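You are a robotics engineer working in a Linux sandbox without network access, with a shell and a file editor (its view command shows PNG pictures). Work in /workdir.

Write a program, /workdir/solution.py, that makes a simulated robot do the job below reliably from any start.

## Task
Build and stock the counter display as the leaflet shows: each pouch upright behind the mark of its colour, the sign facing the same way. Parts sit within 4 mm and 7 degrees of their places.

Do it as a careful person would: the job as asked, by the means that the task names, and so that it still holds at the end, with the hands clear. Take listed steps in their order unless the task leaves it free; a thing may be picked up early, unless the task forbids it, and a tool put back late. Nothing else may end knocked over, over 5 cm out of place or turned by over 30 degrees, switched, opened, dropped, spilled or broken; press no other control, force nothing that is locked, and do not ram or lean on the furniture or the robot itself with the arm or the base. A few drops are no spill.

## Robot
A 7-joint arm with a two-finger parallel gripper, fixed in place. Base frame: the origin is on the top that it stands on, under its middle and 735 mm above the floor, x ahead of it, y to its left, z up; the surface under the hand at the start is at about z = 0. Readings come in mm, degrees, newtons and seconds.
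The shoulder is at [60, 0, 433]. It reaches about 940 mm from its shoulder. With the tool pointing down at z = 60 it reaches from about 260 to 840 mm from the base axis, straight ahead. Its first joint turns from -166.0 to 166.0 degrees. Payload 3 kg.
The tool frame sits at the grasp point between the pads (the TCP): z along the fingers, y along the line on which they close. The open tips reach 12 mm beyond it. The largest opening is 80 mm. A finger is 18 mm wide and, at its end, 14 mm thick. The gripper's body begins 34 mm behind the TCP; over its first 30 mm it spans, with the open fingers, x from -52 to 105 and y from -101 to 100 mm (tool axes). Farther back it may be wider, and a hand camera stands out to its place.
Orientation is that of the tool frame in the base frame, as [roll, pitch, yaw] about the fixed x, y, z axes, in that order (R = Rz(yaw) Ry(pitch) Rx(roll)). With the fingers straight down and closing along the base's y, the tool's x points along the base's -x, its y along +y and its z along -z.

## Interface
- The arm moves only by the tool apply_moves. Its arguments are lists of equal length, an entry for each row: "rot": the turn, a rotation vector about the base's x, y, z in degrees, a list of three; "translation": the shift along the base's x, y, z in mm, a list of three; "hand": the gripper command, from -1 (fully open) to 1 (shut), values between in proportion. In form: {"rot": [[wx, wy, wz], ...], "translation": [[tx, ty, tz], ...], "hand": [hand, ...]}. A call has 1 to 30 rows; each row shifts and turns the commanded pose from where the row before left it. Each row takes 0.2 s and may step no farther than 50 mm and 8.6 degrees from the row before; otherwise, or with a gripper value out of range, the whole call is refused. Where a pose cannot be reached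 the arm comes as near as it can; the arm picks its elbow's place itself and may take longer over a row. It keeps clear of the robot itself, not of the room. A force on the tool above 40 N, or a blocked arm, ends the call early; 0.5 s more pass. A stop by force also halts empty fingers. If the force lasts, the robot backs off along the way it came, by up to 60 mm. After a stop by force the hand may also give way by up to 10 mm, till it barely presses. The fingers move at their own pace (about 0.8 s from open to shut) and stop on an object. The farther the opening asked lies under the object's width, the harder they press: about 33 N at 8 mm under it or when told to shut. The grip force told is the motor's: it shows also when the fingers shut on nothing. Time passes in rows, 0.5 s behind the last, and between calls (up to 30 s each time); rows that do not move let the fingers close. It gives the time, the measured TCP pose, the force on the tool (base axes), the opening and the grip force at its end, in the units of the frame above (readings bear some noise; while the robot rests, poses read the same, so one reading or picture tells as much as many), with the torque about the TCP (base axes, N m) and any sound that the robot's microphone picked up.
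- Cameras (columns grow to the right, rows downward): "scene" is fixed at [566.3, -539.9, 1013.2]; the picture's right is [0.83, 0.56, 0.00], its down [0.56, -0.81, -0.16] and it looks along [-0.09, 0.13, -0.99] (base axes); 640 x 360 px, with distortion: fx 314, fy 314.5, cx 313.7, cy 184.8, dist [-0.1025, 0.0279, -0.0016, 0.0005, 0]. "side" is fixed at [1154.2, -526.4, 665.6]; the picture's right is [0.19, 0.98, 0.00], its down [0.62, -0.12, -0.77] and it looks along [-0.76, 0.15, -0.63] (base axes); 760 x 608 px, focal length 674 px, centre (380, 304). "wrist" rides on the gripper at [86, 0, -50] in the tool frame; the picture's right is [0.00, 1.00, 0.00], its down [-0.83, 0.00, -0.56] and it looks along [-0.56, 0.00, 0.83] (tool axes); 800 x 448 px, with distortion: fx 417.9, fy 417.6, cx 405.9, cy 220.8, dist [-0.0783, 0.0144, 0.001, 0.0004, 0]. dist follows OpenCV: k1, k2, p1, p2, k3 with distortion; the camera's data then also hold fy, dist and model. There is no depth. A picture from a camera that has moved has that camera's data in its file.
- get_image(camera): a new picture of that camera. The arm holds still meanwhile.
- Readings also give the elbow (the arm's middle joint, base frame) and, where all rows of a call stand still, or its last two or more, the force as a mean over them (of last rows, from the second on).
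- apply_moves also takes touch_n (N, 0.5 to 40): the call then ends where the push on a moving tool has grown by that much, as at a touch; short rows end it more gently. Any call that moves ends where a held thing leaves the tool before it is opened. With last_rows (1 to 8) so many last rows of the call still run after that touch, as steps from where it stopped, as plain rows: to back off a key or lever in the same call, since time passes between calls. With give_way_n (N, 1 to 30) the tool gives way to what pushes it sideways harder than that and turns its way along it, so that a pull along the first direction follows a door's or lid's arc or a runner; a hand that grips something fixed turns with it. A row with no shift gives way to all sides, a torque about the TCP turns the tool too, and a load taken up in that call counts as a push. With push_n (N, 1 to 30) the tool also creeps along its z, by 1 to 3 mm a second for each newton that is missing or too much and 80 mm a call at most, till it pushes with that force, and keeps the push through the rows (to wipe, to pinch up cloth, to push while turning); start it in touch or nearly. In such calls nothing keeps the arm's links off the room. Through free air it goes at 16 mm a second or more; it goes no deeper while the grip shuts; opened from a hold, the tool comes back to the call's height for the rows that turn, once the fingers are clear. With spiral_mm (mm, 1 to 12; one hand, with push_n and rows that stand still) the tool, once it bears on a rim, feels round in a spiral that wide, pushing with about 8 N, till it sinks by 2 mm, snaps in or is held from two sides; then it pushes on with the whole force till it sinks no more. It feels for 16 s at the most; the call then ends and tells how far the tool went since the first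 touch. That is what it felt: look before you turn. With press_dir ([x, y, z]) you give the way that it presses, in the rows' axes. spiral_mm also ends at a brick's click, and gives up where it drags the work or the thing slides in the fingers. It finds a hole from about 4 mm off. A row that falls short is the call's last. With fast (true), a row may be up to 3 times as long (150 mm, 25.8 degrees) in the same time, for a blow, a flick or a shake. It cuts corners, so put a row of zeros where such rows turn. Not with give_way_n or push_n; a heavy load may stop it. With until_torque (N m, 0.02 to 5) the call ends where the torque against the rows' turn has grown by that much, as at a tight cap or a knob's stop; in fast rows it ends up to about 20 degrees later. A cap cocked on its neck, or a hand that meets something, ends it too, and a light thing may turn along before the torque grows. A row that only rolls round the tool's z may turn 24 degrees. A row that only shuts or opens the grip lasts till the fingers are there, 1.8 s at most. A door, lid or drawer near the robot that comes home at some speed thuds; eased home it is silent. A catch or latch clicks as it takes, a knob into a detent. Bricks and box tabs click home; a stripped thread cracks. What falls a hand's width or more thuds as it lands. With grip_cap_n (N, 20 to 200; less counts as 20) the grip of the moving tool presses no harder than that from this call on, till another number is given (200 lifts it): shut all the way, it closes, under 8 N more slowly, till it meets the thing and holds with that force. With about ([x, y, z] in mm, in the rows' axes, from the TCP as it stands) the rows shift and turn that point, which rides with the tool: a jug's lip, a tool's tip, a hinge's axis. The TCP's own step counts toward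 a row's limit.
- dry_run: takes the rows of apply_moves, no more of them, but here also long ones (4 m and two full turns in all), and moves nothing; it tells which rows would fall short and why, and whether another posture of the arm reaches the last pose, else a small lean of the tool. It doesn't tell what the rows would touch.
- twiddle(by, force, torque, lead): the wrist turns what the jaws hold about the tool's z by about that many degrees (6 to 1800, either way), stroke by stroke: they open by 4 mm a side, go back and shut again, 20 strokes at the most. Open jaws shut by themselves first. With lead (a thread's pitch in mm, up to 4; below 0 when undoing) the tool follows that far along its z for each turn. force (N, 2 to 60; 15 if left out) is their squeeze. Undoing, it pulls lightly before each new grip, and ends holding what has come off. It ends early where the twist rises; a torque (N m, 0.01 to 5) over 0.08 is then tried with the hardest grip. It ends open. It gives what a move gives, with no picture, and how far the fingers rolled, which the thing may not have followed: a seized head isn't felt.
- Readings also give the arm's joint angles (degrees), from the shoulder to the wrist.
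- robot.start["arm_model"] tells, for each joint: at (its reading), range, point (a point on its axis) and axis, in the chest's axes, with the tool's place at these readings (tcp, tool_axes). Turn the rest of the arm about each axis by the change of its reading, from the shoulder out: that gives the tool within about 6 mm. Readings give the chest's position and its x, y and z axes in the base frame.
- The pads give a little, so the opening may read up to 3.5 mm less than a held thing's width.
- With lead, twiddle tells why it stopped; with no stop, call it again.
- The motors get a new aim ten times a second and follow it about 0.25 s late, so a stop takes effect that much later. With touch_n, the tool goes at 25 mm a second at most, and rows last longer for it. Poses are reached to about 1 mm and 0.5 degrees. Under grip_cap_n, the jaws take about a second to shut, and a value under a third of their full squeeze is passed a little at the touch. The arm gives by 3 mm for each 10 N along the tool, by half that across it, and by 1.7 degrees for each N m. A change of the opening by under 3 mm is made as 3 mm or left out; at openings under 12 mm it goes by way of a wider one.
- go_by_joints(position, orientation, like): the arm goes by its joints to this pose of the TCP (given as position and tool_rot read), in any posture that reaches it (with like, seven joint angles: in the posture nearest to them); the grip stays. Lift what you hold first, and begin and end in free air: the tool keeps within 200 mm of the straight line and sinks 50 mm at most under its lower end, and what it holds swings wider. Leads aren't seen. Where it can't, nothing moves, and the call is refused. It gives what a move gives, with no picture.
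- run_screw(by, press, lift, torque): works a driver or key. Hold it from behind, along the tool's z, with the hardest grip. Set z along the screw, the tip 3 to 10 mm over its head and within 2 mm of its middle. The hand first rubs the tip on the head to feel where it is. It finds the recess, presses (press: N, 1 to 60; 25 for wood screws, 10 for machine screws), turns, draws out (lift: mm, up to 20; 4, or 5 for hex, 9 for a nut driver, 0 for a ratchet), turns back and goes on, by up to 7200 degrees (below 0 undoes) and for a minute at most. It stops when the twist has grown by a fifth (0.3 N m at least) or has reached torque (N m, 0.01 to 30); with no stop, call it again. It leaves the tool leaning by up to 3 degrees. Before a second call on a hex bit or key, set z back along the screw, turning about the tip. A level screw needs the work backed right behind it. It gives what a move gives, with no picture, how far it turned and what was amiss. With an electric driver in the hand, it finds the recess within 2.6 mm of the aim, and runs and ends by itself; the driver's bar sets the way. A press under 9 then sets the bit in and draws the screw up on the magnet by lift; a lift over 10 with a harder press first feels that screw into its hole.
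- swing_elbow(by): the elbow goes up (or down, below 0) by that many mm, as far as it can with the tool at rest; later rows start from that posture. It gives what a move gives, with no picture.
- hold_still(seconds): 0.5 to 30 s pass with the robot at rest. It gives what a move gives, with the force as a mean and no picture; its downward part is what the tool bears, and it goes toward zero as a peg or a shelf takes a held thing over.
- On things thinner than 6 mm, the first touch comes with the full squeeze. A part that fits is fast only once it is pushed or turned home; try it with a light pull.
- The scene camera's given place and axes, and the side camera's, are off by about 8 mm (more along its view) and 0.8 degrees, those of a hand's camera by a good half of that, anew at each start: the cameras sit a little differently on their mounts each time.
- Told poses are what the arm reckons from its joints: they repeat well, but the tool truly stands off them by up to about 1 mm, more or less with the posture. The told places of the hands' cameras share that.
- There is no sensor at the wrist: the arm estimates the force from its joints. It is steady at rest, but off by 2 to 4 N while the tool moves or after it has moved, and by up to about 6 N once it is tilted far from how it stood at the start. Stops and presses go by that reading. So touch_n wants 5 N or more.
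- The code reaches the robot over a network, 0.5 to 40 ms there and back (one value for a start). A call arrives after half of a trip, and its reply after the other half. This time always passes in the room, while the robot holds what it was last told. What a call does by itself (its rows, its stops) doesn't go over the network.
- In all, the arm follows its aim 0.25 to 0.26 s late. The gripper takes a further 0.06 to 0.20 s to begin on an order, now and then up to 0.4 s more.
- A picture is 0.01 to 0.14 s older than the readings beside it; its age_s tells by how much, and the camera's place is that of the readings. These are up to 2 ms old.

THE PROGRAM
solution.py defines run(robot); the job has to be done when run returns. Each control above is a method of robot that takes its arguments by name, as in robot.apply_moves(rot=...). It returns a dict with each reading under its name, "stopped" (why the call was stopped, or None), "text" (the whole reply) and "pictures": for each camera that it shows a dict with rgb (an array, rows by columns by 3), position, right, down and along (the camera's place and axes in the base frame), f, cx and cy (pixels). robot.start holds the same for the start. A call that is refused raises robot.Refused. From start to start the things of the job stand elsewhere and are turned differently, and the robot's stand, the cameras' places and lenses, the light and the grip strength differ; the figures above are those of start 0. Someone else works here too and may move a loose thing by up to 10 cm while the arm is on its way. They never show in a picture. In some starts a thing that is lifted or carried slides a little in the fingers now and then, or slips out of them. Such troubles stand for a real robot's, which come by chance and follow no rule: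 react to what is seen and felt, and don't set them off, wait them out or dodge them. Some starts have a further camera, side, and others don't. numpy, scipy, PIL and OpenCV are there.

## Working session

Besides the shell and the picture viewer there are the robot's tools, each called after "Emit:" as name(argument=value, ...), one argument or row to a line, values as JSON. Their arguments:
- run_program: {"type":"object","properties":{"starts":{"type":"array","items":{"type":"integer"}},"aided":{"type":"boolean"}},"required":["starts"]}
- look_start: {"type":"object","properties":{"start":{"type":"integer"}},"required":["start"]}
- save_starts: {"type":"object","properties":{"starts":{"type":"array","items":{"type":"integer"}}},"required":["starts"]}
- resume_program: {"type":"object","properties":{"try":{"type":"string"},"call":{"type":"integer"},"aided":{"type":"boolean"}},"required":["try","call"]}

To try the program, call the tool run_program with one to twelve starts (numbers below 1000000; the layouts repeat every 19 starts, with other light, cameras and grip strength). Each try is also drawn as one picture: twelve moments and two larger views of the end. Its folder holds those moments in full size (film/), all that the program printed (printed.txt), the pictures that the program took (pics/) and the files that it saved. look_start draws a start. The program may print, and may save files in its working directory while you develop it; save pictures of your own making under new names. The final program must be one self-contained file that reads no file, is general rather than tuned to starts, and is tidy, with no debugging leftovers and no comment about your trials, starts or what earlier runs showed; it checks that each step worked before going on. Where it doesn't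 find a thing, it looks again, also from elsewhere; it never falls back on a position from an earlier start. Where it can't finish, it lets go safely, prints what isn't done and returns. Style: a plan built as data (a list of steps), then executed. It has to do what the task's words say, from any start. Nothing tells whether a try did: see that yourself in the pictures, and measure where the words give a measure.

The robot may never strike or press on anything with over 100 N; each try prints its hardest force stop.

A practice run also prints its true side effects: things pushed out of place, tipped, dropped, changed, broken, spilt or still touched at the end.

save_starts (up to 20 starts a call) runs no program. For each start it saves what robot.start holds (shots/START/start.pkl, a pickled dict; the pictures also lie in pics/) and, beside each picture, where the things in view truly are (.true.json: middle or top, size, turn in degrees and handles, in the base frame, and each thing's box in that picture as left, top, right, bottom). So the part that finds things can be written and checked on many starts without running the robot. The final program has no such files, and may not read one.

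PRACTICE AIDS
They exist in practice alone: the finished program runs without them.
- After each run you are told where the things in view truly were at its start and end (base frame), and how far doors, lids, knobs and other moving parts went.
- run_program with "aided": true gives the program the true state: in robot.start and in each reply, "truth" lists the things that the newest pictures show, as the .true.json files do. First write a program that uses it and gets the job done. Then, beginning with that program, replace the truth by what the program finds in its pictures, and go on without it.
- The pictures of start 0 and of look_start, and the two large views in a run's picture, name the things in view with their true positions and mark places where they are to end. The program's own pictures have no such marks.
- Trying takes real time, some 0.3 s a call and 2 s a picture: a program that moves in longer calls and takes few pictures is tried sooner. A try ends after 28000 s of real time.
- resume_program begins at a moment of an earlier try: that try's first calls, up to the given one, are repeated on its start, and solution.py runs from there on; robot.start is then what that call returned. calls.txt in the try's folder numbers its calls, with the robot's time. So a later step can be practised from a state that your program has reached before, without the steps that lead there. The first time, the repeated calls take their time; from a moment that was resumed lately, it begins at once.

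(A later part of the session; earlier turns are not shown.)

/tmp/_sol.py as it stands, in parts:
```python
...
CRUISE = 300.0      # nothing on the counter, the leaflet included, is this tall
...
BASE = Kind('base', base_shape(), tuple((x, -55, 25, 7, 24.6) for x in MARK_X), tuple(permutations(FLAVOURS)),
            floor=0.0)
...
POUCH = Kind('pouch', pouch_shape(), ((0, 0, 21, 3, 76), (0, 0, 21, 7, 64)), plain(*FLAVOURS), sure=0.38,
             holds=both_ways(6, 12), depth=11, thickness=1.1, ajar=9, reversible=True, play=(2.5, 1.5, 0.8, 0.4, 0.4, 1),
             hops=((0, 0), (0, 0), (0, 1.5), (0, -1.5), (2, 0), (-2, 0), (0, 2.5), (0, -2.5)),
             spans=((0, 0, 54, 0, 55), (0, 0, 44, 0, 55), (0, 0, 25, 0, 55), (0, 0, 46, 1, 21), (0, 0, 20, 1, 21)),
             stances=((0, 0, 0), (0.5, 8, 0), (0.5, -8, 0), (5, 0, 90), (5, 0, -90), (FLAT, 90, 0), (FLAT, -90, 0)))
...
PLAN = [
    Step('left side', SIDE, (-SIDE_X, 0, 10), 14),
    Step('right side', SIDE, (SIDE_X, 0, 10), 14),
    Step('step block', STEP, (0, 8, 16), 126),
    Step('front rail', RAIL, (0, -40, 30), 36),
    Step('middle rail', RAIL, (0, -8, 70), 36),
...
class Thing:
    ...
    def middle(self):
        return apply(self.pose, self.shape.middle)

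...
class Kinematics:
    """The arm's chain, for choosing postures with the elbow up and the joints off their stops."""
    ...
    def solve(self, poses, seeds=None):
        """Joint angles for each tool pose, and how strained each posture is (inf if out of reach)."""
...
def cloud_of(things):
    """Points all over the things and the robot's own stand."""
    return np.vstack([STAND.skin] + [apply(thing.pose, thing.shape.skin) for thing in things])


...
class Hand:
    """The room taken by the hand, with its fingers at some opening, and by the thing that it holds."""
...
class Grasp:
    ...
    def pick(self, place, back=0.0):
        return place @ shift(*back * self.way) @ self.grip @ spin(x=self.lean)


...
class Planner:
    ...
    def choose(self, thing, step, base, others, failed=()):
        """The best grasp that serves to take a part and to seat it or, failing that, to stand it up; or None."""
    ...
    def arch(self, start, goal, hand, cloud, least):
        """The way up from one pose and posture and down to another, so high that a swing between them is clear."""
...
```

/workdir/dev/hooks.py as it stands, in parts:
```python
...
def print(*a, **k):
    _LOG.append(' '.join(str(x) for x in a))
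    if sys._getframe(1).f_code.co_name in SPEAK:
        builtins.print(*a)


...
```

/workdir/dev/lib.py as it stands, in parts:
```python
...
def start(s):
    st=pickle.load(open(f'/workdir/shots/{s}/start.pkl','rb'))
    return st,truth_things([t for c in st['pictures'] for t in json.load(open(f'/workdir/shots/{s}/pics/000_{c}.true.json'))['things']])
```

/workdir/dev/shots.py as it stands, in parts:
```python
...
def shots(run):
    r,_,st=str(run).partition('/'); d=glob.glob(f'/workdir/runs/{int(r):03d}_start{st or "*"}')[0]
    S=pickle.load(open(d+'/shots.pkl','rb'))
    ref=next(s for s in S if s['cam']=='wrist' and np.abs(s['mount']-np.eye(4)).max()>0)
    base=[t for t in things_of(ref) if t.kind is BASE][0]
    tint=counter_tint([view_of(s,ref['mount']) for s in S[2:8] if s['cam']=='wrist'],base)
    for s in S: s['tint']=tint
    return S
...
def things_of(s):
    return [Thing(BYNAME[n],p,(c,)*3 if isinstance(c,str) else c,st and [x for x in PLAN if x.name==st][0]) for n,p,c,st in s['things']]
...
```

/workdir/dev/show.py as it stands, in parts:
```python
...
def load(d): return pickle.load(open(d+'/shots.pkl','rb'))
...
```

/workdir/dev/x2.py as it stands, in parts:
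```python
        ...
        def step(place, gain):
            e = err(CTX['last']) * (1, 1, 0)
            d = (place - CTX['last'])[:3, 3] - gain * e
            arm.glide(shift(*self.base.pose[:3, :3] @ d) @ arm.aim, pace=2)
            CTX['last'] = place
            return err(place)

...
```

Emit:
run_program(
  starts=[0,3,5,6,9,11,13,16],
  aided=true,
)

```text
start 0: the program ran to its end; ended at 607 s after 362 calls; force stops 0; side effects: cd green1 on the floor; picture: runs/033_start0/film.png
truly, at the start (base frame, mm): display base middle [481.0, -293.0, 12.0], turned 82.0 degrees; display side middle [153.0, -216.0, 90.0], turned 4.0 degrees; display side middle [242.0, -211.0, 90.0], turned 4.0 degrees; blue step block middle [730.0, -412.0, 37.0], turned -3.0 degrees; pink rail middle [216.0, -426.0, 24.0], turned 4.0 degrees; pink rail middle [214.0, -386.0, 24.0], turned 4.0 degrees; pink rail middle [211.0, -346.0, 24.0], turned 4.0 degrees; yellow sign board middle [209.0, -306.0, 40.0], turned 4.0 degrees; chilli pouch middle [653.0, -344.0, 52.0], turned -3.0 degrees; lime pouch middle [733.0, -349.0, 52.0], turned -3.0 degrees; cheese pouch middle [813.0, -353.0, 52.0], turned -3.0 degrees; cheese pouch middle [657.0, -265.0, 52.0], turned -3.0 degrees; chilli pouch middle [737.0, -269.0, 52.0], turned -3.0 degrees; lime pouch middle [817.0, -273.0, 52.0], turned -3.0 degrees; display parts tray middle [208.0, -301.0, 13.0], turned 4.0 degrees
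truly, at the end (base frame, mm): display base middle [481.0, -293.0, 12.0], turned 82.0 degrees; display side middle [153.0, -216.0, 90.0], turned 4.0 degrees; display side middle [242.0, -211.0, 90.0], turned 4.0 degrees; blue step block middle [730.0, -412.0, 37.0], turned -3.0 degrees; pink rail middle [216.0, -426.0, 24.0], turned 4.0 degrees; pink rail middle [214.0, -386.0, 24.0], turned 4.0 degrees; pink rail middle [211.0, -346.0, 24.0], turned 4.0 degrees; yellow sign board middle [209.0, -306.0, 40.0], turned 4.0 degrees; chilli pouch middle [649.0, -345.0, 52.0], turned -4.0 degrees; lime pouch middle [658.0, -303.0, 34.0], turned -51.0 degrees; cheese pouch middle [786.0, -527.0, 11.0], turned 150.0 degrees; cheese pouch middle [694.0, -267.0, 52.0], turned -4.0 degrees; chilli pouch middle [841.0, -125.0, 11.0], turned -59.0 degrees; lime pouch middle [1144.0, -366.0, -724.0], turned 93.0 degrees; pouch tray middle [735.0, -304.0, 13.0], turned -3.0 degrees; counter display leaflet middle [444.0, -18.0, 133.0], turned -1.0 degrees
DROP yellow [ 813.6 -351.2   20. ] 20 24 28 [786.0, -527.0, 11.0] 150.0 90
6 [786.0, -527.0, 11.0] 90
lost 7
DROP red [ 654.2 -343.6   20. ] 40 44 48 [649.0, -344.0, 52.0] -3.0 0
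8 [649.0, -344.0, 52.0] 0
DROP yellow [ 657.7 -263.3   20. ] 52 56 60 [695.0, -266.0, 52.0] -2.0 0
9 [695.0, -266.0, 52.0] 0
DROP green [ 686.1 -348.5   20. ] 64 68 72 [658.0, -303.0, 34.0] -54.0 90
10 [658.0, -303.0, 34.0] 90
DROP red [ 700.6 -262.8   20. ] 76 80 84 [841.0, -125.0, 11.0] -59.0 90
11 [841.0, -125.0, 11.0] 90

start 3: the program ran to its end; ended at 612 s after 374 calls; force stops 0; side effects: cd yellow0 on the floor; picture: runs/033_start3/film.png
truly, at the start (base frame, mm): display base middle [540.0, 50.0, 12.0], turned -150.0 degrees; display side middle [670.0, -306.0, 90.0], turned 135.0 degrees; display side middle [606.0, -243.0, 90.0], turned 135.0 degrees; blue step block middle [374.0, 303.0, 37.0], turned 135.0 degrees; pink rail middle [785.0, -120.0, 24.0], turned 135.0 degrees; pink rail middle [757.0, -148.0, 24.0], turned 135.0 degrees; pink rail middle [728.0, -177.0, 24.0], turned 135.0 degrees; yellow sign board middle [700.0, -205.0, 40.0], turned 135.0 degrees; chilli pouch middle [386.0, 202.0, 52.0], turned 135.0 degrees; lime pouch middle [329.0, 259.0, 52.0], turned 135.0 degrees; cheese pouch middle [273.0, 315.0, 52.0], turned 135.0 degrees; cheese pouch middle [329.0, 146.0, 52.0], turned 135.0 degrees; chilli pouch middle [272.0, 202.0, 52.0], turned 135.0 degrees; lime pouch middle [216.0, 259.0, 52.0], turned 135.0 degrees; pouch tray middle [297.0, 227.0, 13.0], turned 135.0 degrees
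truly, at the end (base frame, mm): display base middle [540.0, 50.0, 12.0], turned -150.0 degrees; display side middle [670.0, -306.0, 90.0], turned 135.0 degrees; display side middle [606.0, -243.0, 90.0], turned 135.0 degrees; blue step block middle [374.0, 303.0, 37.0], turned 135.0 degrees; pink rail middle [785.0, -120.0, 24.0], turned 135.0 degrees; pink rail middle [757.0, -148.0, 24.0], turned 135.0 degrees; pink rail middle [728.0, -177.0, 24.0], turned 135.0 degrees; yellow sign board middle [700.0, -205.0, 40.0], turned 135.0 degrees; chilli pouch middle [457.0, 138.0, 28.0], turned -168.0 degrees; lime pouch middle [333.0, 255.0, 52.0], turned 135.0 degrees; cheese pouch middle [125.0, 968.0, -724.0], turned 24.0 degrees; cheese pouch middle [389.0, 123.0, 20.0], turned -94.0 degrees; chilli pouch middle [233.0, 166.0, 23.0], turned 133.0 degrees; lime pouch middle [290.0, 245.0, 52.0], turned 118.0 degrees; pouch tray middle [297.0, 227.0, 13.0], turned 135.0 degrees; counter display leaflet middle [304.0, -249.0, 133.0], turned 124.0 degrees
DROP yellow [417.5 135.2  20. ] 20 24 28 [391.0, 125.0, 20.0] -94.0 80
6 [391.0, 125.0, 20.0] 80
DROP green [290.2 244.3  20. ] 32 36 40 [290.0, 245.0, 52.0] 117.0 0
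7 [290.0, 245.0, 52.0] 0
DROP red [290.1 218.2  20. ] 44 48 52 [233.0, 166.0, 23.0] 133.0 110
8 [233.0, 166.0, 23.0] 110
lost 9
DROP green [329.7 256.9  20. ] 64 68 72 [333.0, 255.0, 52.0] 135.0 0
10 [333.0, 255.0, 52.0] 0
DROP red [396.7 182.3  20. ] 76 80 84 [457.0, 138.0, 28.0] -168.0 90
11 [457.0, 138.0, 28.0] 90

start 5: the program ran to its end; ended at 642 s after 396 calls; force stops 0; side effects: none; picture: runs/033_start5/film.png
truly, at the start (base frame, mm): display base middle [542.0, 20.0, 12.0], turned -46.0 degrees; display side middle [685.0, -317.0, 90.0], turned 129.0 degrees; display side middle [627.0, -247.0, 90.0], turned 129.0 degrees; blue step block middle [358.0, 319.0, 37.0], turned -27.0 degrees; pink rail middle [817.0, -143.0, 24.0], turned 129.0 degrees; pink rail middle [786.0, -168.0, 24.0], turned 129.0 degrees; pink rail middle [755.0, -193.0, 24.0], turned 129.0 degrees; yellow sign board middle [725.0, -219.0, 40.0], turned 129.0 degrees; chilli pouch middle [417.0, 234.0, 52.0], turned 151.0 degrees; lime pouch middle [347.0, 273.0, 52.0], turned 151.0 degrees; cheese pouch middle [276.0, 311.0, 52.0], turned 151.0 degrees; cheese pouch middle [378.0, 164.0, 52.0], turned 151.0 degrees; chilli pouch middle [308.0, 202.0, 52.0], turned 151.0 degrees; lime pouch middle [238.0, 241.0, 52.0], turned 151.0 degrees; pouch tray middle [325.0, 233.0, 13.0], turned 151.0 degrees
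truly, at the end (base frame, mm): display base middle [542.0, 20.0, 12.0], turned -46.0 degrees; display side middle [685.0, -317.0, 90.0], turned 129.0 degrees; display side middle [627.0, -247.0, 90.0], turned 129.0 degrees; blue step block middle [358.0, 319.0, 37.0], turned -27.0 degrees; pink rail middle [817.0, -143.0, 24.0], turned 129.0 degrees; pink rail middle [786.0, -168.0, 24.0], turned 129.0 degrees; pink rail middle [755.0, -193.0, 24.0], turned 129.0 degrees; yellow sign board middle [725.0, -219.0, 40.0], turned 129.0 degrees; chilli pouch middle [491.0, 101.0, 35.0], turned 59.0 degrees; lime pouch middle [561.0, 245.0, 11.0], turned -162.0 degrees; cheese pouch middle [375.0, 209.0, 52.0], turned 146.0 degrees; cheese pouch middle [541.0, 165.0, 11.0], turned 60.0 degrees; chilli pouch middle [480.0, 226.0, 17.0], turned 153.0 degrees; lime pouch middle [292.0, 260.0, 52.0], turned 150.0 degrees; pouch tray middle [325.0, 233.0, 13.0], turned 151.0 degrees; counter display leaflet middle [317.0, -276.0, 133.0], turned 129.0 degrees
DROP yellow [376.1 206.7  20. ] 20 24 28 [374.0, 208.0, 52.0] 145.0 0
6 [374.0, 208.0, 52.0] 0
DROP green [292.3 259.7  20. ] 32 36 40 [292.0, 260.0, 52.0] 150.0 0
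7 [292.0, 260.0, 52.0] 0
DROP red [395.8 157.7  20. ] 44 48 52 [481.0, 223.0, 17.0] 165.0 90
8 [481.0, 223.0, 17.0] 90
DROP yellow [419.2 121.5  20. ] 56 60 64 [536.0, 167.0, 22.0] 109.0 110
9 [536.0, 167.0, 22.0] 110
DROP green [381.8 215.3  20. ] 68 72 76 [560.0, 244.0, 11.0] -162.0 90
10 [560.0, 244.0, 11.0] 90
DROP red [457.8 160.7  20. ] 80 84 88 [491.0, 101.0, 35.0] 59.0 90
11 [491.0, 101.0, 35.0] 90

start 6: the program ran to its end; ended at 575 s after 340 calls; force stops 0; side effects: none; picture: runs/033_start6/film.png
truly, at the start (base frame, mm): display base middle [349.0, -387.0, 12.0], turned 74.0 degrees; display side middle [-16.0, -275.0, 90.0], turned 11.0 degrees; display side middle [73.0, -259.0, 90.0], turned 11.0 degrees; blue step block middle [597.0, -469.0, 37.0], turned -10.0 degrees; pink rail middle [73.0, -475.0, 24.0], turned 11.0 degrees; pink rail middle [65.0, -436.0, 24.0], turned 11.0 degrees; pink rail middle [58.0, -397.0, 24.0], turned 11.0 degrees; yellow sign board middle [51.0, -357.0, 40.0], turned 11.0 degrees; chilli pouch middle [529.0, -393.0, 52.0], turned -10.0 degrees; lime pouch middle [608.0, -407.0, 52.0], turned -10.0 degrees; cheese pouch middle [686.0, -420.0, 52.0], turned -10.0 degrees; cheese pouch middle [542.0, -314.0, 52.0], turned -10.0 degrees; chilli pouch middle [621.0, -328.0, 52.0], turned -10.0 degrees; lime pouch middle [700.0, -341.0, 52.0], turned -10.0 degrees; counter display leaflet middle [456.0, -42.0, 133.0], turned -7.0 degrees; pouch tray middle [615.0, -362.0, 13.0], turned -10.0 degrees
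truly, at the end (base frame, mm): display base middle [349.0, -387.0, 12.0], turned 74.0 degrees; display side middle [-16.0, -275.0, 90.0], turned 11.0 degrees; display side middle [73.0, -259.0, 90.0], turned 11.0 degrees; blue step block middle [597.0, -469.0, 37.0], turned -10.0 degrees; pink rail middle [73.0, -475.0, 24.0], turned 11.0 degrees; pink rail middle [65.0, -436.0, 24.0], turned 11.0 degrees; pink rail middle [58.0, -397.0, 24.0], turned 11.0 degrees; yellow sign board middle [51.0, -357.0, 40.0], turned 11.0 degrees; chilli pouch middle [597.0, -350.0, 48.0], turned 161.0 degrees; lime pouch middle [607.0, -407.0, 52.0], turned -10.0 degrees; cheese pouch middle [795.0, -373.0, 11.0], turned -97.0 degrees; cheese pouch middle [353.0, -320.0, 52.0], turned -82.0 degrees; chilli pouch middle [622.0, -323.0, 53.0], turned -10.0 degrees; lime pouch middle [700.0, -341.0, 52.0], turned -11.0 degrees; pouch tray middle [615.0, -362.0, 13.0], turned -10.0 degrees; counter display leaflet middle [456.0, -42.0, 133.0], turned -7.0 degrees
DROP yellow [ 687.1 -420.2   20. ] 20 24 28 [795.0, -373.0, 11.0] -97.0 90
6 [795.0, -373.0, 11.0] 90
DROP green [ 607.6 -406.2   20. ] 32 36 40 [607.0, -407.0, 52.0] -10.0 0
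7 [607.0, -407.0, 52.0] 0
DROP red [ 444.  -360.4   20. ] 44 48 52 [597.0, -350.0, 48.0] 161.0 154
8 [597.0, -350.0, 48.0] 154
DROP yellow [ 471.3 -347.2   20. ] 56 60 64 [353.0, -320.0, 52.0] -82.0 90
9 [353.0, -320.0, 52.0] 90
DROP green [ 699.6 -340.5   20. ] 68 72 76 [700.0, -341.0, 52.0] -11.0 0
10 [700.0, -341.0, 52.0] 0
trouble the pouch is not where it was

start 9: the program ran to its end; ended at 666 s after 397 calls; force stops 0; side effects: none; picture: runs/033_start9/film.png
truly, at the start (base frame, mm): display base middle [444.0, -316.0, 12.0], turned 19.0 degrees; display side middle [108.0, -255.0, 90.0], turned 1.0 degrees; display side middle [198.0, -254.0, 90.0], turned 1.0 degrees; blue step block middle [733.0, -431.0, 37.0], turned -1.0 degrees; pink rail middle [160.0, -468.0, 24.0], turned 1.0 degrees; pink rail middle [159.0, -428.0, 24.0], turned 1.0 degrees; pink rail middle [159.0, -388.0, 24.0], turned 1.0 degrees; yellow sign board middle [159.0, -348.0, 40.0], turned 1.0 degrees; chilli pouch middle [654.0, -367.0, 52.0], turned -1.0 degrees; lime pouch middle [734.0, -368.0, 52.0], turned -1.0 degrees; cheese pouch middle [814.0, -369.0, 52.0], turned -1.0 degrees; cheese pouch middle [655.0, -287.0, 52.0], turned -1.0 degrees; chilli pouch middle [735.0, -288.0, 52.0], turned -1.0 degrees; lime pouch middle [815.0, -289.0, 52.0], turned -1.0 degrees; counter display leaflet middle [473.0, -36.0, 133.0], turned -8.0 degrees
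truly, at the end (base frame, mm): display base middle [444.0, -316.0, 12.0], turned 19.0 degrees; display side middle [108.0, -255.0, 90.0], turned 1.0 degrees; display side middle [198.0, -254.0, 90.0], turned 1.0 degrees; blue step block middle [733.0, -431.0, 37.0], turned -1.0 degrees; pink rail middle [160.0, -468.0, 24.0], turned 1.0 degrees; pink rail middle [159.0, -428.0, 24.0], turned 1.0 degrees; pink rail middle [159.0, -388.0, 24.0], turned 1.0 degrees; yellow sign board middle [159.0, -348.0, 40.0], turned 1.0 degrees; chilli pouch middle [669.0, -317.0, 28.0], turned -91.0 degrees; lime pouch middle [653.0, -356.0, 41.0], turned 89.0 degrees; cheese pouch middle [774.0, -368.0, 52.0], turned -4.0 degrees; cheese pouch middle [550.0, -314.0, 70.0], turned 9.0 degrees; chilli pouch middle [826.0, -336.0, 27.0], turned 85.0 degrees; lime pouch middle [892.0, -270.0, 11.0], turned 175.0 degrees; pouch tray middle [734.0, -323.0, 13.0], turned -1.0 degrees; counter display leaflet middle [473.0, -36.0, 133.0], turned -8.0 degrees
DROP yellow [ 808.4 -368.8   20. ] 24 28 32 [773.0, -369.0, 52.0] -1.0 0
6 [773.0, -369.0, 52.0] 0
DROP green [ 728.9 -297.9   20. ] 36 40 44 [716.0, -367.0, 52.0] 0.0 0
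7 [716.0, -367.0, 52.0] 0
DROP red [ 587.1 -334.2   20. ] 48 52 56 [669.0, -338.0, 34.0] 70.0 90
8 [669.0, -338.0, 34.0] 90
DROP yellow [ 549.9 -315.7   20. ] 60 64 68 [550.0, -314.0, 70.0] 9.0 0
9 [550.0, -314.0, 70.0] 0
DROP green [ 733.4 -367.1   20. ] 72 76 80 [653.0, -356.0, 41.0] 89.0 90
10 [653.0, -356.0, 41.0] 90
DROP red [ 734.5 -287.1   20. ] 84 88 92 [669.0, -317.0, 28.0] -91.0 90
11 [669.0, -317.0, 28.0] 90

start 11: the program ran to its end; ended at 323 s after 152 calls; force stops 0; side effects: none; picture: runs/033_start11/film.png
truly, at the start (base frame, mm): display base middle [325.0, -247.0, 12.0], turned -168.0 degrees; display side middle [205.0, -642.0, 90.0], turned 87.0 degrees; display side middle [209.0, -552.0, 90.0], turned 87.0 degrees; blue step block middle [400.0, 9.0, 37.0], turned 91.0 degrees; pink rail middle [420.0, -602.0, 24.0], turned 87.0 degrees; pink rail middle [380.0, -600.0, 24.0], turned 87.0 degrees; pink rail middle [340.0, -598.0, 24.0], turned 87.0 degrees; yellow sign board middle [300.0, -596.0, 40.0], turned 87.0 degrees; chilli pouch middle [339.0, -72.0, 52.0], turned 91.0 degrees; lime pouch middle [337.0, 8.0, 52.0], turned 91.0 degrees; cheese pouch middle [336.0, 88.0, 52.0], turned 91.0 degrees; cheese pouch middle [259.0, -73.0, 52.0], turned 91.0 degrees; chilli pouch middle [257.0, 7.0, 52.0], turned 91.0 degrees; lime pouch middle [256.0, 87.0, 52.0], turned 91.0 degrees; pouch tray middle [292.0, 8.0, 13.0], turned 91.0 degrees
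truly, at the end (base frame, mm): display base middle [325.0, -247.0, 12.0], turned -168.0 degrees; display side middle [205.0, -642.0, 90.0], turned 87.0 degrees; display side middle [209.0, -552.0, 90.0], turned 87.0 degrees; blue step block middle [400.0, 9.0, 37.0], turned 91.0 degrees; pink rail middle [420.0, -602.0, 24.0], turned 87.0 degrees; pink rail middle [380.0, -600.0, 24.0], turned 87.0 degrees; pink rail middle [340.0, -598.0, 24.0], turned 87.0 degrees; yellow sign board middle [300.0, -596.0, 40.0], turned 87.0 degrees; chilli pouch middle [339.0, -72.0, 52.0], turned 91.0 degrees; lime pouch middle [337.0, 8.0, 52.0], turned 91.0 degrees; cheese pouch middle [336.0, 88.0, 52.0], turned 91.0 degrees; cheese pouch middle [259.0, -73.0, 52.0], turned 91.0 degrees; chilli pouch middle [257.0, 7.0, 52.0], turned 91.0 degrees; lime pouch middle [256.0, 87.0, 52.0], turned 91.0 degrees; pouch tray middle [292.0, 8.0, 13.0], turned 91.0 degrees
trouble a swing was stopped: it found no way the
trouble a move was stopped: a pose is out of rea
trouble a move was stopped: a pose is out of rea
trouble a swing was stopped: it found no way the
trouble a move was stopped: a pose is out of rea
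trouble a move was stopped: a pose is out of rea

start 13: the program ran to its end; ended at 590 s after 338 calls; force stops 0; side effects: none; picture: runs/033_start13/film.png
truly, at the start (base frame, mm): display base middle [440.0, -364.0, 12.0], turned -28.0 degrees; display side middle [90.0, -272.0, 90.0], turned 2.0 degrees; display side middle [180.0, -269.0, 90.0], turned 2.0 degrees; blue step block middle [744.0, -456.0, 37.0], turned -2.0 degrees; pink rail middle [146.0, -483.0, 24.0], turned 2.0 degrees; pink rail middle [145.0, -443.0, 24.0], turned 2.0 degrees; pink rail middle [144.0, -403.0, 24.0], turned 2.0 degrees; yellow sign board middle [143.0, -363.0, 40.0], turned 2.0 degrees; chilli pouch middle [666.0, -390.0, 52.0], turned -2.0 degrees; lime pouch middle [746.0, -393.0, 52.0], turned -2.0 degrees; cheese pouch middle [826.0, -395.0, 52.0], turned -2.0 degrees; cheese pouch middle [669.0, -310.0, 52.0], turned -2.0 degrees; chilli pouch middle [749.0, -313.0, 52.0], turned -2.0 degrees; lime pouch middle [829.0, -315.0, 52.0], turned -2.0 degrees; counter display leaflet middle [540.0, -34.0, 133.0], turned -10.0 degrees
truly, at the end (base frame, mm): display base middle [440.0, -364.0, 12.0], turned -28.0 degrees; display side middle [90.0, -272.0, 90.0], turned 2.0 degrees; display side middle [180.0, -269.0, 90.0], turned 2.0 degrees; blue step block middle [744.0, -456.0, 37.0], turned -2.0 degrees; pink rail middle [146.0, -483.0, 24.0], turned 2.0 degrees; pink rail middle [145.0, -443.0, 24.0], turned 2.0 degrees; pink rail middle [144.0, -403.0, 24.0], turned 2.0 degrees; yellow sign board middle [143.0, -363.0, 40.0], turned 2.0 degrees; chilli pouch middle [662.0, -557.0, 11.0], turned -22.0 degrees; lime pouch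 middle [567.0, -451.0, 11.0], turned 153.0 degrees; cheese pouch middle [618.0, -349.0, 30.0], turned 93.0 degrees; cheese pouch middle [669.0, -306.0, 53.0], turned -2.0 degrees; chilli pouch middle [786.0, -355.0, 32.0], turned 38.0 degrees; lime pouch middle [681.0, -341.0, 52.0], turned 59.0 degrees; pouch tray middle [748.0, -348.0, 13.0], turned -2.0 degrees; counter display leaflet middle [540.0, -34.0, 133.0], turned -10.0 degrees
DROP yellow [ 710.6 -381.2   20. ] 20 24 28 [619.0, -350.0, 30.0] 95.0 90
6 [619.0, -350.0, 30.0] 90
DROP green [ 738. -316.   20.] 32 36 40 [683.0, -341.0, 53.0] 54.0 49
7 [683.0, -341.0, 53.0] 49
DROP red [ 665.9 -388.8   20. ] 44 48 52 [662.0, -557.0, 11.0] -22.0 90
8 [662.0, -557.0, 11.0] 90
trouble the pouch is not where it was
DROP green [ 641.  -380.7   20. ] 58 62 66 [567.0, -451.0, 11.0] 153.0 90
10 [567.0, -451.0, 11.0] 90
DROP red [ 749.1 -311.5   20. ] 70 74 78 [786.0, -355.0, 32.0] 38.0 98
11 [786.0, -355.0, 32.0] 98

start 16: the program ran to its end; ended at 661 s after 386 calls; force stops 0; side effects: none; picture: runs/033_start16/film.png
truly, at the start (base frame, mm): display base middle [294.0, -331.0, 12.0], turned 117.0 degrees; display side middle [-39.0, -274.0, 90.0], turned 3.0 degrees; display side middle [51.0, -269.0, 90.0], turned 3.0 degrees; blue step block middle [682.0, -472.0, 37.0], turned 18.0 degrees; pink rail middle [22.0, -484.0, 24.0], turned 3.0 degrees; pink rail middle [20.0, -444.0, 24.0], turned 3.0 degrees; pink rail middle [18.0, -404.0, 24.0], turned 3.0 degrees; yellow sign board middle [16.0, -364.0, 40.0], turned 3.0 degrees; chilli pouch middle [587.0, -437.0, 52.0], turned 18.0 degrees; lime pouch middle [663.0, -412.0, 52.0], turned 18.0 degrees; cheese pouch middle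 [739.0, -388.0, 52.0], turned 18.0 degrees; cheese pouch middle [562.0, -360.0, 52.0], turned 18.0 degrees; chilli pouch middle [639.0, -336.0, 52.0], turned 18.0 degrees; lime pouch middle [715.0, -311.0, 52.0], turned 18.0 degrees; counter display leaflet middle [441.0, -35.0, 133.0], turned 4.0 degrees; display parts tray middle [16.0, -359.0, 13.0], turned 3.0 degrees
truly, at the end (base frame, mm): display base middle [294.0, -331.0, 12.0], turned 117.0 degrees; display side middle [-39.0, -274.0, 90.0], turned 3.0 degrees; display side middle [51.0, -269.0, 90.0], turned 3.0 degrees; blue step block middle [682.0, -472.0, 37.0], turned 18.0 degrees; pink rail middle [22.0, -484.0, 24.0], turned 3.0 degrees; pink rail middle [20.0, -444.0, 24.0], turned 3.0 degrees; pink rail middle [18.0, -404.0, 24.0], turned 3.0 degrees; yellow sign board middle [16.0, -364.0, 40.0], turned 3.0 degrees; chilli pouch middle [569.0, -336.0, 36.0], turned 19.0 degrees; lime pouch middle [566.0, -404.0, 26.0], turned 108.0 degrees; cheese pouch middle [465.0, -403.0, 11.0], turned -26.0 degrees; cheese pouch middle [410.0, -267.0, 11.0], turned 3.0 degrees; chilli pouch middle [623.0, -209.0, 15.0], turned 4.0 degrees; lime pouch middle [558.0, -180.0, 11.0], turned -1.0 degrees; pouch tray middle [649.0, -369.0, 13.0], turned 18.0 degrees; counter display leaflet middle [441.0, -35.0, 133.0], turned 4.0 degrees
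DROP yellow [ 487.1 -358.3   20. ] 20 24 28 [478.0, -354.0, 46.0] -27.0 0
6 [478.0, -354.0, 46.0] 0
DROP green [ 626.8 -409.9   20. ] 32 36 40 [565.0, -403.0, 29.0] 101.0 90
7 [565.0, -403.0, 29.0] 90
DROP red [ 638.3 -336.4   20. ] 44 48 52 [615.0, -238.0, 21.0] 18.0 85
8 [615.0, -238.0, 21.0] 85
DROP yellow [ 463.3 -345.8   20. ] 56 60 64 [465.0, -403.0, 11.0] -26.0 90
9 [465.0, -403.0, 11.0] 90
DROP green [ 597. -332.   20.] 68 72 76 [558.0, -180.0, 11.0] -1.0 90
10 [558.0, -180.0, 11.0] 90
DROP red [ 586.1 -438.3   20. ] 80 84 88 [569.0, -336.0, 36.0] 19.0 93
11 [569.0, -336.0, 36.0] 93
```

```bash
cd /workdir; grep -v -E "spot_display|lead |leaflet|spot_standing|  missing|\['base'\]|measure_grip" runs/033_start11/log.txt | cut -c1-330 | head -40; ls runs | grep start11
```

```text
[0] t=0.0 survey
    mount [ 1.    1.16 -0.68  0.22  0.07 -0.19] quality 1.00 views 6 base [ 325.33 -246.24   -0.02   -0.05   -0.01 -168.31]
[71] t=143.0 select back middle pouch
    grasp [ 0.    0.   94.14] z [ 0.14 -0.   -0.99] x [ 0.99 -0.    0.14] lean 0 cost 7.8 at [259.61 -72.5    6.71] seat [ 0.   8.3 64. ] width 1.1 cpu 1.3
[71] t=143.0 take back middle pouch
    fit fit ['pouch'] v[24, 25] d=[ 0.04 -0.3  -0.13  0.    0.02 -0.57] s=0.73 n=82 ends=0.82
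[86] t=181.6 select back left pouch
    grasp [ 0.    0.   94.14] z [-0.14  0.   -0.99] x [-0.99  0.    0.14] lean 0 cost 7.4 at [257.63  87.65   6.44] seat [-59.1   8.3  64. ] width 1.1 cpu 1.1
[86] t=181.6 take back left pouch
    fit fit ['pouch'] v[26, 27] d=[ 0.65  0.34  0.3  -0.1  -0.01 -0.38] s=0.73 n=82 ends=0.70
  [98] apply_moves t=209.8 p=[257.4, 88.6, 323.6] F=[0.0, 1.4, -1.0] o=9.3 j=[86, -98, -61, 174, -63, 109, -10] stop=None ["out of reach, approached as far as the arm can: row 5 (row 5: the arm would meet the robot's body; short by 14.0 mm and 0.0 degrees)"]
[98] t=209.8 select back right pouch
    grasp [ 0.  0. 96.] z [-0.59  0.   -0.81] x [-0.81  0.    0.59] lean 0 cost 12.3 at [258.02   7.47   6.15] seat [59.1  8.3 64. ] width 1.1 cpu 2.0
[98] t=209.8 take back right pouch
    fit fit ['pouch'] v[28, 29] d=[ 0.71 -0.28  1.03 -0.09  0.01 -0.29] s=0.67 n=82 ends=0.69
  [111] apply_moves t=238.1 p=[259.6, 8.4, 135.5] F=[0.1, 2.2, 0.4] o=9.3 j=[15, 7, 2, 173, -73, 36, -2] stop=None ["out of reach, approached as far as the arm can: row 9 (row 9: the arm would meet the robot's body; short by 4.0 mm and 1.0 degrees)"]
[112] t=240.7 select front middle pouch
    grasp [ 0.    0.   94.14] z [ 0.14 -0.   -0.99] x [ 0.99 -0.    0.14] lean 0 cost 7.7 at [259.9  -72.47   5.87] seat [  0.  -24.3  24. ] width 1.1 cpu 1.0
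[112] t=240.7 take front middle pouch
    fit fit ['pouch'] v[30, 31] d=[ 0.31  0.02  0.14 -0.03  0.01 -0.35] s=0.64 n=82 ends=0.56
[126] t=263.8 select front left pouch
    grasp [ 0.    0.   94.14] z [-0.14  0.   -0.99] x [-0.99  0.    0.14] lean 0 cost 7.4 at [257.37  88.3    6.3 ] seat [-59.1 -24.3  24. ] width 1.1 cpu 1.0
[126] t=263.8 take front left pouch
    fit fit ['pouch'] v[32, 33] d=[ 0.5   0.15  0.72 -0.12  0.    0.03] s=0.70 n=82 ends=0.57
  [138] apply_moves t=291.7 p=[257.3, 89.3, 324.1] F=[-0.5, 0.5, 0.7] o=9.3 j=[87, -98, -61, 174, -63, 109, -10] stop=None ["out of reach, approached as far as the arm can: row 5 (row 5: the arm would meet the robot's body; short by 14.0 mm and 0.0 degrees)"]
[138] t=291.7 select front right pouch
    grasp [ 0.  0. 96.] z [-0.59  0.   -0.81] x [-0.81  0.    0.59] lean 0 cost 12.2 at [258.36   8.18   7.03] seat [ 59.1 -24.3  24. ] width 1.1 cpu 2.2
[138] t=291.7 take front right pouch
    fit fit ['pouch'] v[34, 35] d=[-0.22 -0.04  1.21 -0.12  0.02 -0.32] s=0.65 n=82 ends=0.57
  [151] apply_moves t=320.3 p=[260.2, 8.1, 135.9] F=[0.0, 0.8, 0.5] o=9.3 j=[15, 6, 1, 172, -72, 37, -2] stop=None ["out of reach, approached as far as the arm can: row 9 (row 9: the arm would meet the robot's body; short by 4.0 mm and 1.0 degrees)"]
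015_start11
016_start11
026_start11
033_start11
```

```bash
cd /workdir; grep -E "Setback|out of reach|grasp \[|END|done" runs/026_start11/log.txt | cut -c1-300; grep -l "out of reach" runs/0{2,3}*/log.txt; grep -h "out of reach" runs/0{2,3}*/log.txt | cut -c1-290 | head -30; sed -n 82,99p runs/033_start11/calls.txt
```

```text
    grasp [  0.  42. 146.] z [-0. -0. -1.] x [ 0.  1. -0.] lean 0 cost 0.3 at [ 209.96 -551.59    6.39] seat [-95.2   0.   10. ] width 5.5 cpu 1.9
Setback: the left side will not go in
    grasp [  0.  42. 146.] z [-0. -0. -1.] x [ 0.  1. -0.] lean 0 cost 0.4 at [ 205.14 -642.18    6.17] seat [95.2  0.  10. ] width 5.5 cpu 0.3
Setback: the right side does not sit as it should
    grasp [  0.  42. 146.] z [ 0.  0. -1.] x [-0. -1. -0.] lean 0 cost 0.4 at [ 230.15 -252.22   12.59] seat [95.2  0.  10. ] width 5.5 cpu 0.3
The display is done.
END calls 501 pics 97 time 617.0 cpu 95
runs/020_start7/log.txt
runs/033_start11/log.txt
  [1175] apply_moves t=2046.3 p=[-144.4, -166.2, 194.9] F=[-2.1, 1.2, 0.3] o=20.2 j=[-143, 31, -25, 140, 47, 98, -181] stop=None ["out of reach, approached as far as the arm can: row 12 (row 12: the arm would meet the robot's body; short by 17.0 mm and 0.0 degrees)"]
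  [1215] apply_moves t=2139.2 p=[-144.2, -166.2, 150.5] F=[-1.4, 0.3, 0.2] o=20.2 j=[-143, 40, -24, 137, 49, 97, -5] stop=None ["out of reach, approached as far as the arm can: row 10 (row 10: the arm would meet the robot's body; short by 22.0 mm and 0.0 degrees)"]
  [1255] apply_moves t=2217.6 p=[-144.0, -166.5, 150.3] F=[-1.0, -0.1, -0.5] o=20.2 j=[-144, 40, -23, 137, 49, 97, -5] stop=None ["out of reach, approached as far as the arm can: row 10 (row 10: the arm would meet the robot's body; short by 22.0 mm and 0.0 degrees)"]
  [1295] apply_moves t=2309.2 p=[-144.4, -166.2, 149.8] F=[-1.5, 0.5, -0.5] o=20.2 j=[-144, 40, -23, 137, 49, 97, -5] stop=None ["out of reach, approached as far as the arm can: row 10 (row 10: the arm would meet the robot's body; short by 22.0 mm and 0.0 degrees)"]
  [98] apply_moves t=209.8 p=[257.4, 88.6, 323.6] F=[0.0, 1.4, -1.0] o=9.3 j=[86, -98, -61, 174, -63, 109, -10] stop=None ["out of reach, approached as far as the arm can: row 5 (row 5: the arm would meet the robot's body; short by 14.0 mm and 0.0 degrees)"]
  [111] apply_moves t=238.1 p=[259.6, 8.4, 135.5] F=[0.1, 2.2, 0.4] o=9.3 j=[15, 7, 2, 173, -73, 36, -2] stop=None ["out of reach, approached as far as the arm can: row 9 (row 9: the arm would meet the robot's body; short by 4.0 mm and 1.0 degrees)"]
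  [138] apply_moves t=291.7 p=[257.3, 89.3, 324.1] F=[-0.5, 0.5, 0.7] o=9.3 j=[87, -98, -61, 174, -63, 109, -10] stop=None ["out of reach, approached as far as the arm can: row 5 (row 5: the arm would meet the robot's body; short by 14.0 mm and 0.0 degrees)"]
  [151] apply_moves t=320.3 p=[260.2, 8.1, 135.9] F=[0.0, 0.8, 0.5] o=9.3 j=[15, 6, 1, 172, -72, 37, -2] stop=None ["out of reach, approached as far as the arm can: row 9 (row 9: the arm would meet the robot's body; short by 4.0 mm and 1.0 degrees)"]
82 180.3 s apply_moves
83 181.6 s go_by_joints
84 188.8 s go_by_joints
85 190.5 s apply_moves
86 191.5 s hold_still
87 191.5 s get_image
88 193.6 s apply_moves
89 198.5 s go_by_joints
90 200.4 s apply_moves
91 201.4 s hold_still
92 201.4 s get_image
93 206.1 s apply_moves
94 208.0 s go_by_joints
95 209.8 s apply_moves
96 214.3 s apply_moves
97 218.8 s go_by_joints
98 221.1 s apply_moves
99 222.1 s hold_still
```

```bash
cd /workdir; grep -E "Setback|reach|grasp \[|END|done" runs/016_start11/log.txt | cut -c1-250; cat runs/016_start11/printed.txt | tail -5; python3 - <<'EOF'
import pickle
st=pickle.load(open('/workdir/shots/11/start.pkl','rb')); print(st['arm_model']); print(st['chest position'], st['joint angles'])
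EOF
diff src_016/30_arm.py src/30_arm.py | head -90
```

```text
    grasp [  0.  42. 146.] z [-0. -0. -1.] x [ 0.  1. -0.] lean 0 cost 0.3 at [ 209.74 -551.86    6.1 ] seat [-95.2   0.   10. ] cpu 3.6
    grasp [  0.  42. 146.] z [-0. -0. -1.] x [ 0.  1. -0.] lean 0 cost 0.4 at [ 205.07 -641.95    6.15] seat [95.2  0.  10. ] cpu 1.0
    grasp [-32.   16.   61.5] z [-0.  0. -1.] x [ 1. -0. -0.] lean 0 cost 2.4 at [400.75   9.37   5.71] seat [ 0.  8. 16.] cpu 2.2
    grasp [ 0.    0.   25.14] z [-0.14  0.   -0.99] x [-0.99  0.    0.14] lean 0 cost 0.5 at [ 421.14 -601.89    5.86] seat [  0. -40.  30.] cpu 9.8
    grasp [ 0.  0. 38.] z [ 0.  0. -1.] x [-1.  0. -0.] lean 0 cost 3.1 at [ 380.64 -600.95    6.25] seat [ 0. -8. 70.] cpu 6.7
    grasp [ 0.  0. 38.] z [ 0.  0. -1.] x [-1.  0. -0.] lean 0 cost 3.4 at [ 340.64 -598.77    5.67] seat [  0.   24.  105.2] cpu 2.8
    grasp [ 6.   0.  95.5] z [-0.37  0.   -0.93] x [-0.93  0.    0.37] lean -5 cost 9.9 at [257.25  86.91   5.91] seat [-59.1   9.   64. ] cpu 5.3
    grasp [-12.     0.    95.86] z [ 0.48 -0.   -0.87] x [ 0.87 -0.    0.48] lean 0 cost 9.2 at [259.38 -72.31   6.03] seat [ 0.  9. 64.] cpu 4.4
    grasp [ 6.    0.   95.86] z [-0.48  0.   -0.87] x [-0.87  0.    0.48] lean -10 cost 14.4 at [258.75   7.51   6.32] seat [59.1  9.  64. ] cpu 4.6
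    grasp [ 6.    0.   97.64] z [ 0.14  0.   -0.99] x [-0.99  0.   -0.14] lean -5 cost 6.0 at [337.79   8.56   5.57] seat [-59.1 -25.   25. ] cpu 4.8
Setback: the pouch is not where it was
    grasp [ 6.    0.   94.14] z [ 0.14  0.   -0.99] x [-0.99  0.   -0.14] lean -5 cost 6.6 at [326.05   9.34   5.64] seat [-59.1 -25.   28. ] cpu 3.6
    grasp [ 6.    0.   97.64] z [-0.14  0.   -0.99] x [-0.99  0.    0.14] lean -5 cost 6.3 at [325.97  88.81   5.75] seat [  0. -25.  30.] cpu 6.3
    grasp [ 0.    0.   97.64] z [ 0.14 -0.   -0.99] x [ 0.99 -0.    0.14] lean 0 cost 9.7 at [326.63 -70.18   6.1 ] seat [ 59.1 -25.   34. ] cpu 24.1
    grasp [ 0.  0. 50.] z [-0.  0. -1.] x [ 1. -0. -0.] lean 0 cost 0.0 at [ 300.87 -595.82    6.14] seat [  0.  40. 142.] cpu 3.7
The display is done.
END calls 798 pics 163 time 1375.2 cpu 263
    moved v100 call 499 lime pouch [326.0, 9.0, 52.0] yaw 90.0 tilt 0 from [337.0, 8.0, 52.0] yaw 91.0
Setback: the pouch is not where it was
The display is done.
   base [ 325.2 -246.1] -168.5 marks ('green', 'yellow', 'red')
END calls 798 pics 163 time 1375.2 cpu 263
{'at': [14.87, -9.83, -26.61, 149.89, -6.97, 39.1, -6.01], 'range': [[-164.0, 164.0], [-99.0, 99.0], [-164.0, 164.0], [6.0, 174.0], [-164.0, 164.0], [-33.0, 179.0], [-209.0, 119.0]], 'point': [[60.0, 0.0, 0.0], [60.0, 0.0, 0.0], [7.9, -13.8, 311.4], [87.6, -30.9, 324.0], [390.7, -72.8, 77.7], [390.7, -72.8, 77.7], [478.3, -82.0, -29.2]], 'axis': [[0.0, 0.0, 1.0], [-0.2567, 0.9665, 0.0], [-0.1649, -0.0438, 0.9853], [0.1971, 0.9774, 0.0764], [0.6275, -0.0659, -0.7758], [0.1043, 0.9945, -0.0001], [0.0004, -0.0001, -1.0]], 'slides': [False, False, False, False, False, False, False], 'tcp': [478.3, -82.0, -129.2], 'tool_axes': [[-1.0, -0.0004, -0.0004], [-0.0004, 1.0, -0.0001], [0.0004, -0.0001,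 -1.0]]}
[-0.1, 0.0, 433.2] [14.9, -9.8, -26.6, 149.9, -7.0, 39.1, -6.0]
77a78
>         strain += (np.maximum(0, np.abs(joints[:, 4]) - 55) / 30) ** 2
80c81
<         natural = (aside < 160) & (behind < 130) & (np.abs(joints[:, 4]) < 70)
---
>         natural = (aside < 160) & (behind < 130) & (np.abs(joints[:, 4]) < 115)
105a107
>         self.counter_tint = None
112c114,115
<         if reading['stopped']:
---
>         stopped = reading['stopped'] or ('a pose is out of reach' if 'out of reach' in reading['text'] else None)
>         if stopped:
114c117
<         return reading['stopped']
---
>         return stopped
119,122c122
<         if length < 6 and angle < 4:
<             return None
<         self.aim = self.tool
<         return 'the arm fell short'
---
>         return None if length < 6 and angle < 4 else 'the arm fell short'
136,137c136,138
<             if self.note(self.robot.apply_moves(rot=turns, translation=shifts, hand=hand, **options)):
<                 return self.reading['stopped']
---
>             stopped = self.note(self.robot.apply_moves(rot=turns, translation=shifts, hand=hand, **options))
>             if stopped:
>                 return stopped
156,158c157,163
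<     def trim(self, goal, lead=(0, 0, 0), within=0.5):
<         """Brings a point in the tool's frame to its place at the goal; the joints stick too much for a finer turn."""
<         for _ in range(4):
---
>     def trim(self, goal, lead=(0, 0, 0), keen=(0, 0, 0)):
>         """Brings a point in the tool's frame to its place at the goal, most exactly in the direction keen.
> 
>         The joints move in small jerks, so that may take some tries; they stick too much for a finer turn.
>         It gives up where something holds the tool back.
>         """
>         for _ in range(12):
162,163c167,168
<             elif np.linalg.norm(miss * (1, 1, 0.6)) > within:
<                 stopped = self.glide(shift(*0.8 * miss) @ self.aim)
---
>             elif np.linalg.norm(miss * (1, 1, 0.6)) > 0.7 or abs(miss @ keen) > 0.2:
>                 stopped = self.glide(shift(*0.6 * miss) @ self.aim)
166c171
<             if stopped:
---
>             if stopped or gap(self.aim, self.tool)[0] > 3.5:
181c186
<         view.tool, view.opening = self.tool, self.opening
---
>         view.tool, view.opening, view.counter_tint = self.tool, self.opening, self.counter_tint
```

```bash
cd /workdir; cat > /tmp/t.py <<'EOF'
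import sys; sys.path.insert(0,'/workdir/dev')
from shots import *
S=shots('033/11'); st,_=start(11); K=Kinematics(st); P=Planner(K)
for n,k in ((25,6),(27,7),(29,8)):
    T=things_of(S[n]); base=[t for t in T if t.kind is BASE][0]; step=PLAN[k]
    part=min([t for t in T if t.kind is POUCH and t.colours[0]==base.colours[step.mark]],key=lambda t:np.linalg.norm(t.middle[:2]))
    g=P.choose(part,step,base.pose,[t for t in T if t is not part])
    goal=g.pick(part.pose,g.depth+18); j,s=K.solve([goal,g.pick(part.pose)])
    print(part.middle,g.cost,goal[:3,2],goal[:3,0],j.round(),s)
    j0,s0=K.solve([S[n]['tool']]); print(' from',S[n]['tool'][:3,3],j0.round(),s0)
    up,down=P.arch((S[n]['tool'],j0[0]),(goal,j[0]),Hand(9),cloud_of(T),CRUISE)
    for t,q in down: print('   ',t[:3,3],t[:3,2],q.round(),K.solve([t],[q])[1])
EOF
python3 /tmp/t.py; python3 - <<'EOF'
import re
print(open('/workdir/runs/033_start11/calls.txt').read().split('\n')[78:84])
EOF
```

```text
[259.56 -72.51  52.71] 7.795930650952627 [-0.    0.14 -0.99] [-0.03  0.99  0.14] [[ -6.   9.   2. 172.  91.   8.  -7.]
 [ -8.  19.   2. 165. 110.   8. -27.]] [5.56 3.86]
 from [ 314.5 -103.2  168.5] [[-23.   7.   0. 156.   4.  48.   2.]] [0.]
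    [259.47 -72.52 412.16] [-0.    0.14 -0.99] [-35. -67.   7. 170.  14.  81.  54.] [inf]
    [259.47 -72.52 399.85] [-0.    0.14 -0.99] [-47. -69.  19. 171.  24.  83.  43.] [inf]
    [259.47 -72.52 354.85] [-0.    0.14 -0.99] [-76. -87.  49. 173.  51. 100.  19.] [inf]
    [259.47 -72.52 309.85] [-0.    0.14 -0.99] [-74. -88.  59. 177.  61.  97.  18.] [inf]
    [259.47 -72.52 264.85] [-0.    0.14 -0.99] [-72. -87.  72. 180.  74.  95.  16.] [inf]
    [259.47 -72.52 219.85] [-0.    0.14 -0.99] [-66. -55.  70. 181.  74.  62.  19.] [inf]
    [259.47 -72.52 174.85] [-0.    0.14 -0.99] [-49. -13.  44. 181.  63.  19.  22.] [inf]
    [259.47 -72.52 129.85] [-0.    0.14 -0.99] [ -6.   9.   2. 172.  91.   8.  -7.] [5.57]
[257.6   87.67  52.44] 7.4460560719579245 [ 0.   -0.14 -0.99] [ 0.01 -0.99  0.14] [[   8.    9.   -0.  172.  -88.    8.    6.]
 [  12.   19.   -2.  164. -107.    8.   27.]] [5.22 3.52]
 from [312.5 119.6 168.5] [[ 26.   8.  -0. 156.  -3.  49.  -2.]] [0.]
    [257.55  87.7  412.15] [ 0.   -0.14 -0.99] [ 36. -65.  -5. 170. -11.  80. -55.] [inf]
    [257.55  87.7  399.57] [ 0.   -0.14 -0.99] [ 47. -67. -16. 171. -21.  81. -45.] [inf]
    [257.55  87.7  354.57] [ 0.   -0.14 -0.99] [ 81. -87. -50. 172. -52. 100. -16.] [inf]
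    [257.55  87.7  309.57] [ 0.   -0.14 -0.99] [ 79. -88. -60. 176. -62.  97. -15.] [inf]
    [257.55  87.7  264.57] [ 0.   -0.14 -0.99] [ 78. -87. -73. 179. -75.  95. -14.] [inf]
    [257.55  87.7  219.57] [ 0.   -0.14 -0.99] [ 70. -53. -70. 181. -73.  60. -18.] [inf]
    [257.55  87.7  174.57] [ 0.   -0.14 -0.99] [ 52. -12. -42. 181. -60.  19. -22.] [inf]
    [257.55  87.7  129.57] [ 0.   -0.14 -0.99] [  8.   9.  -0. 172. -88.   8.   6.] [5.23]
[257.98   7.49  52.15] 12.279618050115213 [ 0.01 -0.59 -0.81] [ 0.02 -0.81  0.59] [[ 13.   8.   3. 172. -76.  36.   1.]
 [ 16.  17.  -0. 168. -83.  35.   9.]] [5.02 2.69]
 from [312.2  39.7 168.1] [[ 13.   5.  -0. 160. -13.  46.  -6.]] [0.01]
    [332.86  10.37 322.02] [-0.18 -0.6  -0.78] [ 21. -25.   0. 162. -31.  72. -57.] [0.67]
    [332.86  10.37 311.15] [-0.18 -0.6  -0.78] [ 21. -23.   0. 163. -32.  70. -56.] [0.49]
    [332.86  10.37 266.15] [-0.18 -0.6  -0.78] [ 19. -15.  -0. 164. -35.  62. -52.] [0.13]
    [307.88   9.42 221.15] [-0.18 -0.6  -0.78] [ 19. -10.  -0. 168. -38.  54. -45.] [1.33]
    [282.9    8.48 176.15] [-0.08 -0.59 -0.8 ] [ 20.  -3.  -2. 172. -53.  43. -27.] [4.41]
    [257.91   7.53 131.15] [ 0.01 -0.59 -0.81] [ 13.   8.   3. 172. -76.  36.   1.] [5.02]
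['79 174.6 s apply_moves', '80 175.6 s hold_still', '81 175.6 s get_image', '82 180.3 s apply_moves', '83 181.6 s go_by_joints', '84 188.8 s go_by_joints']
```

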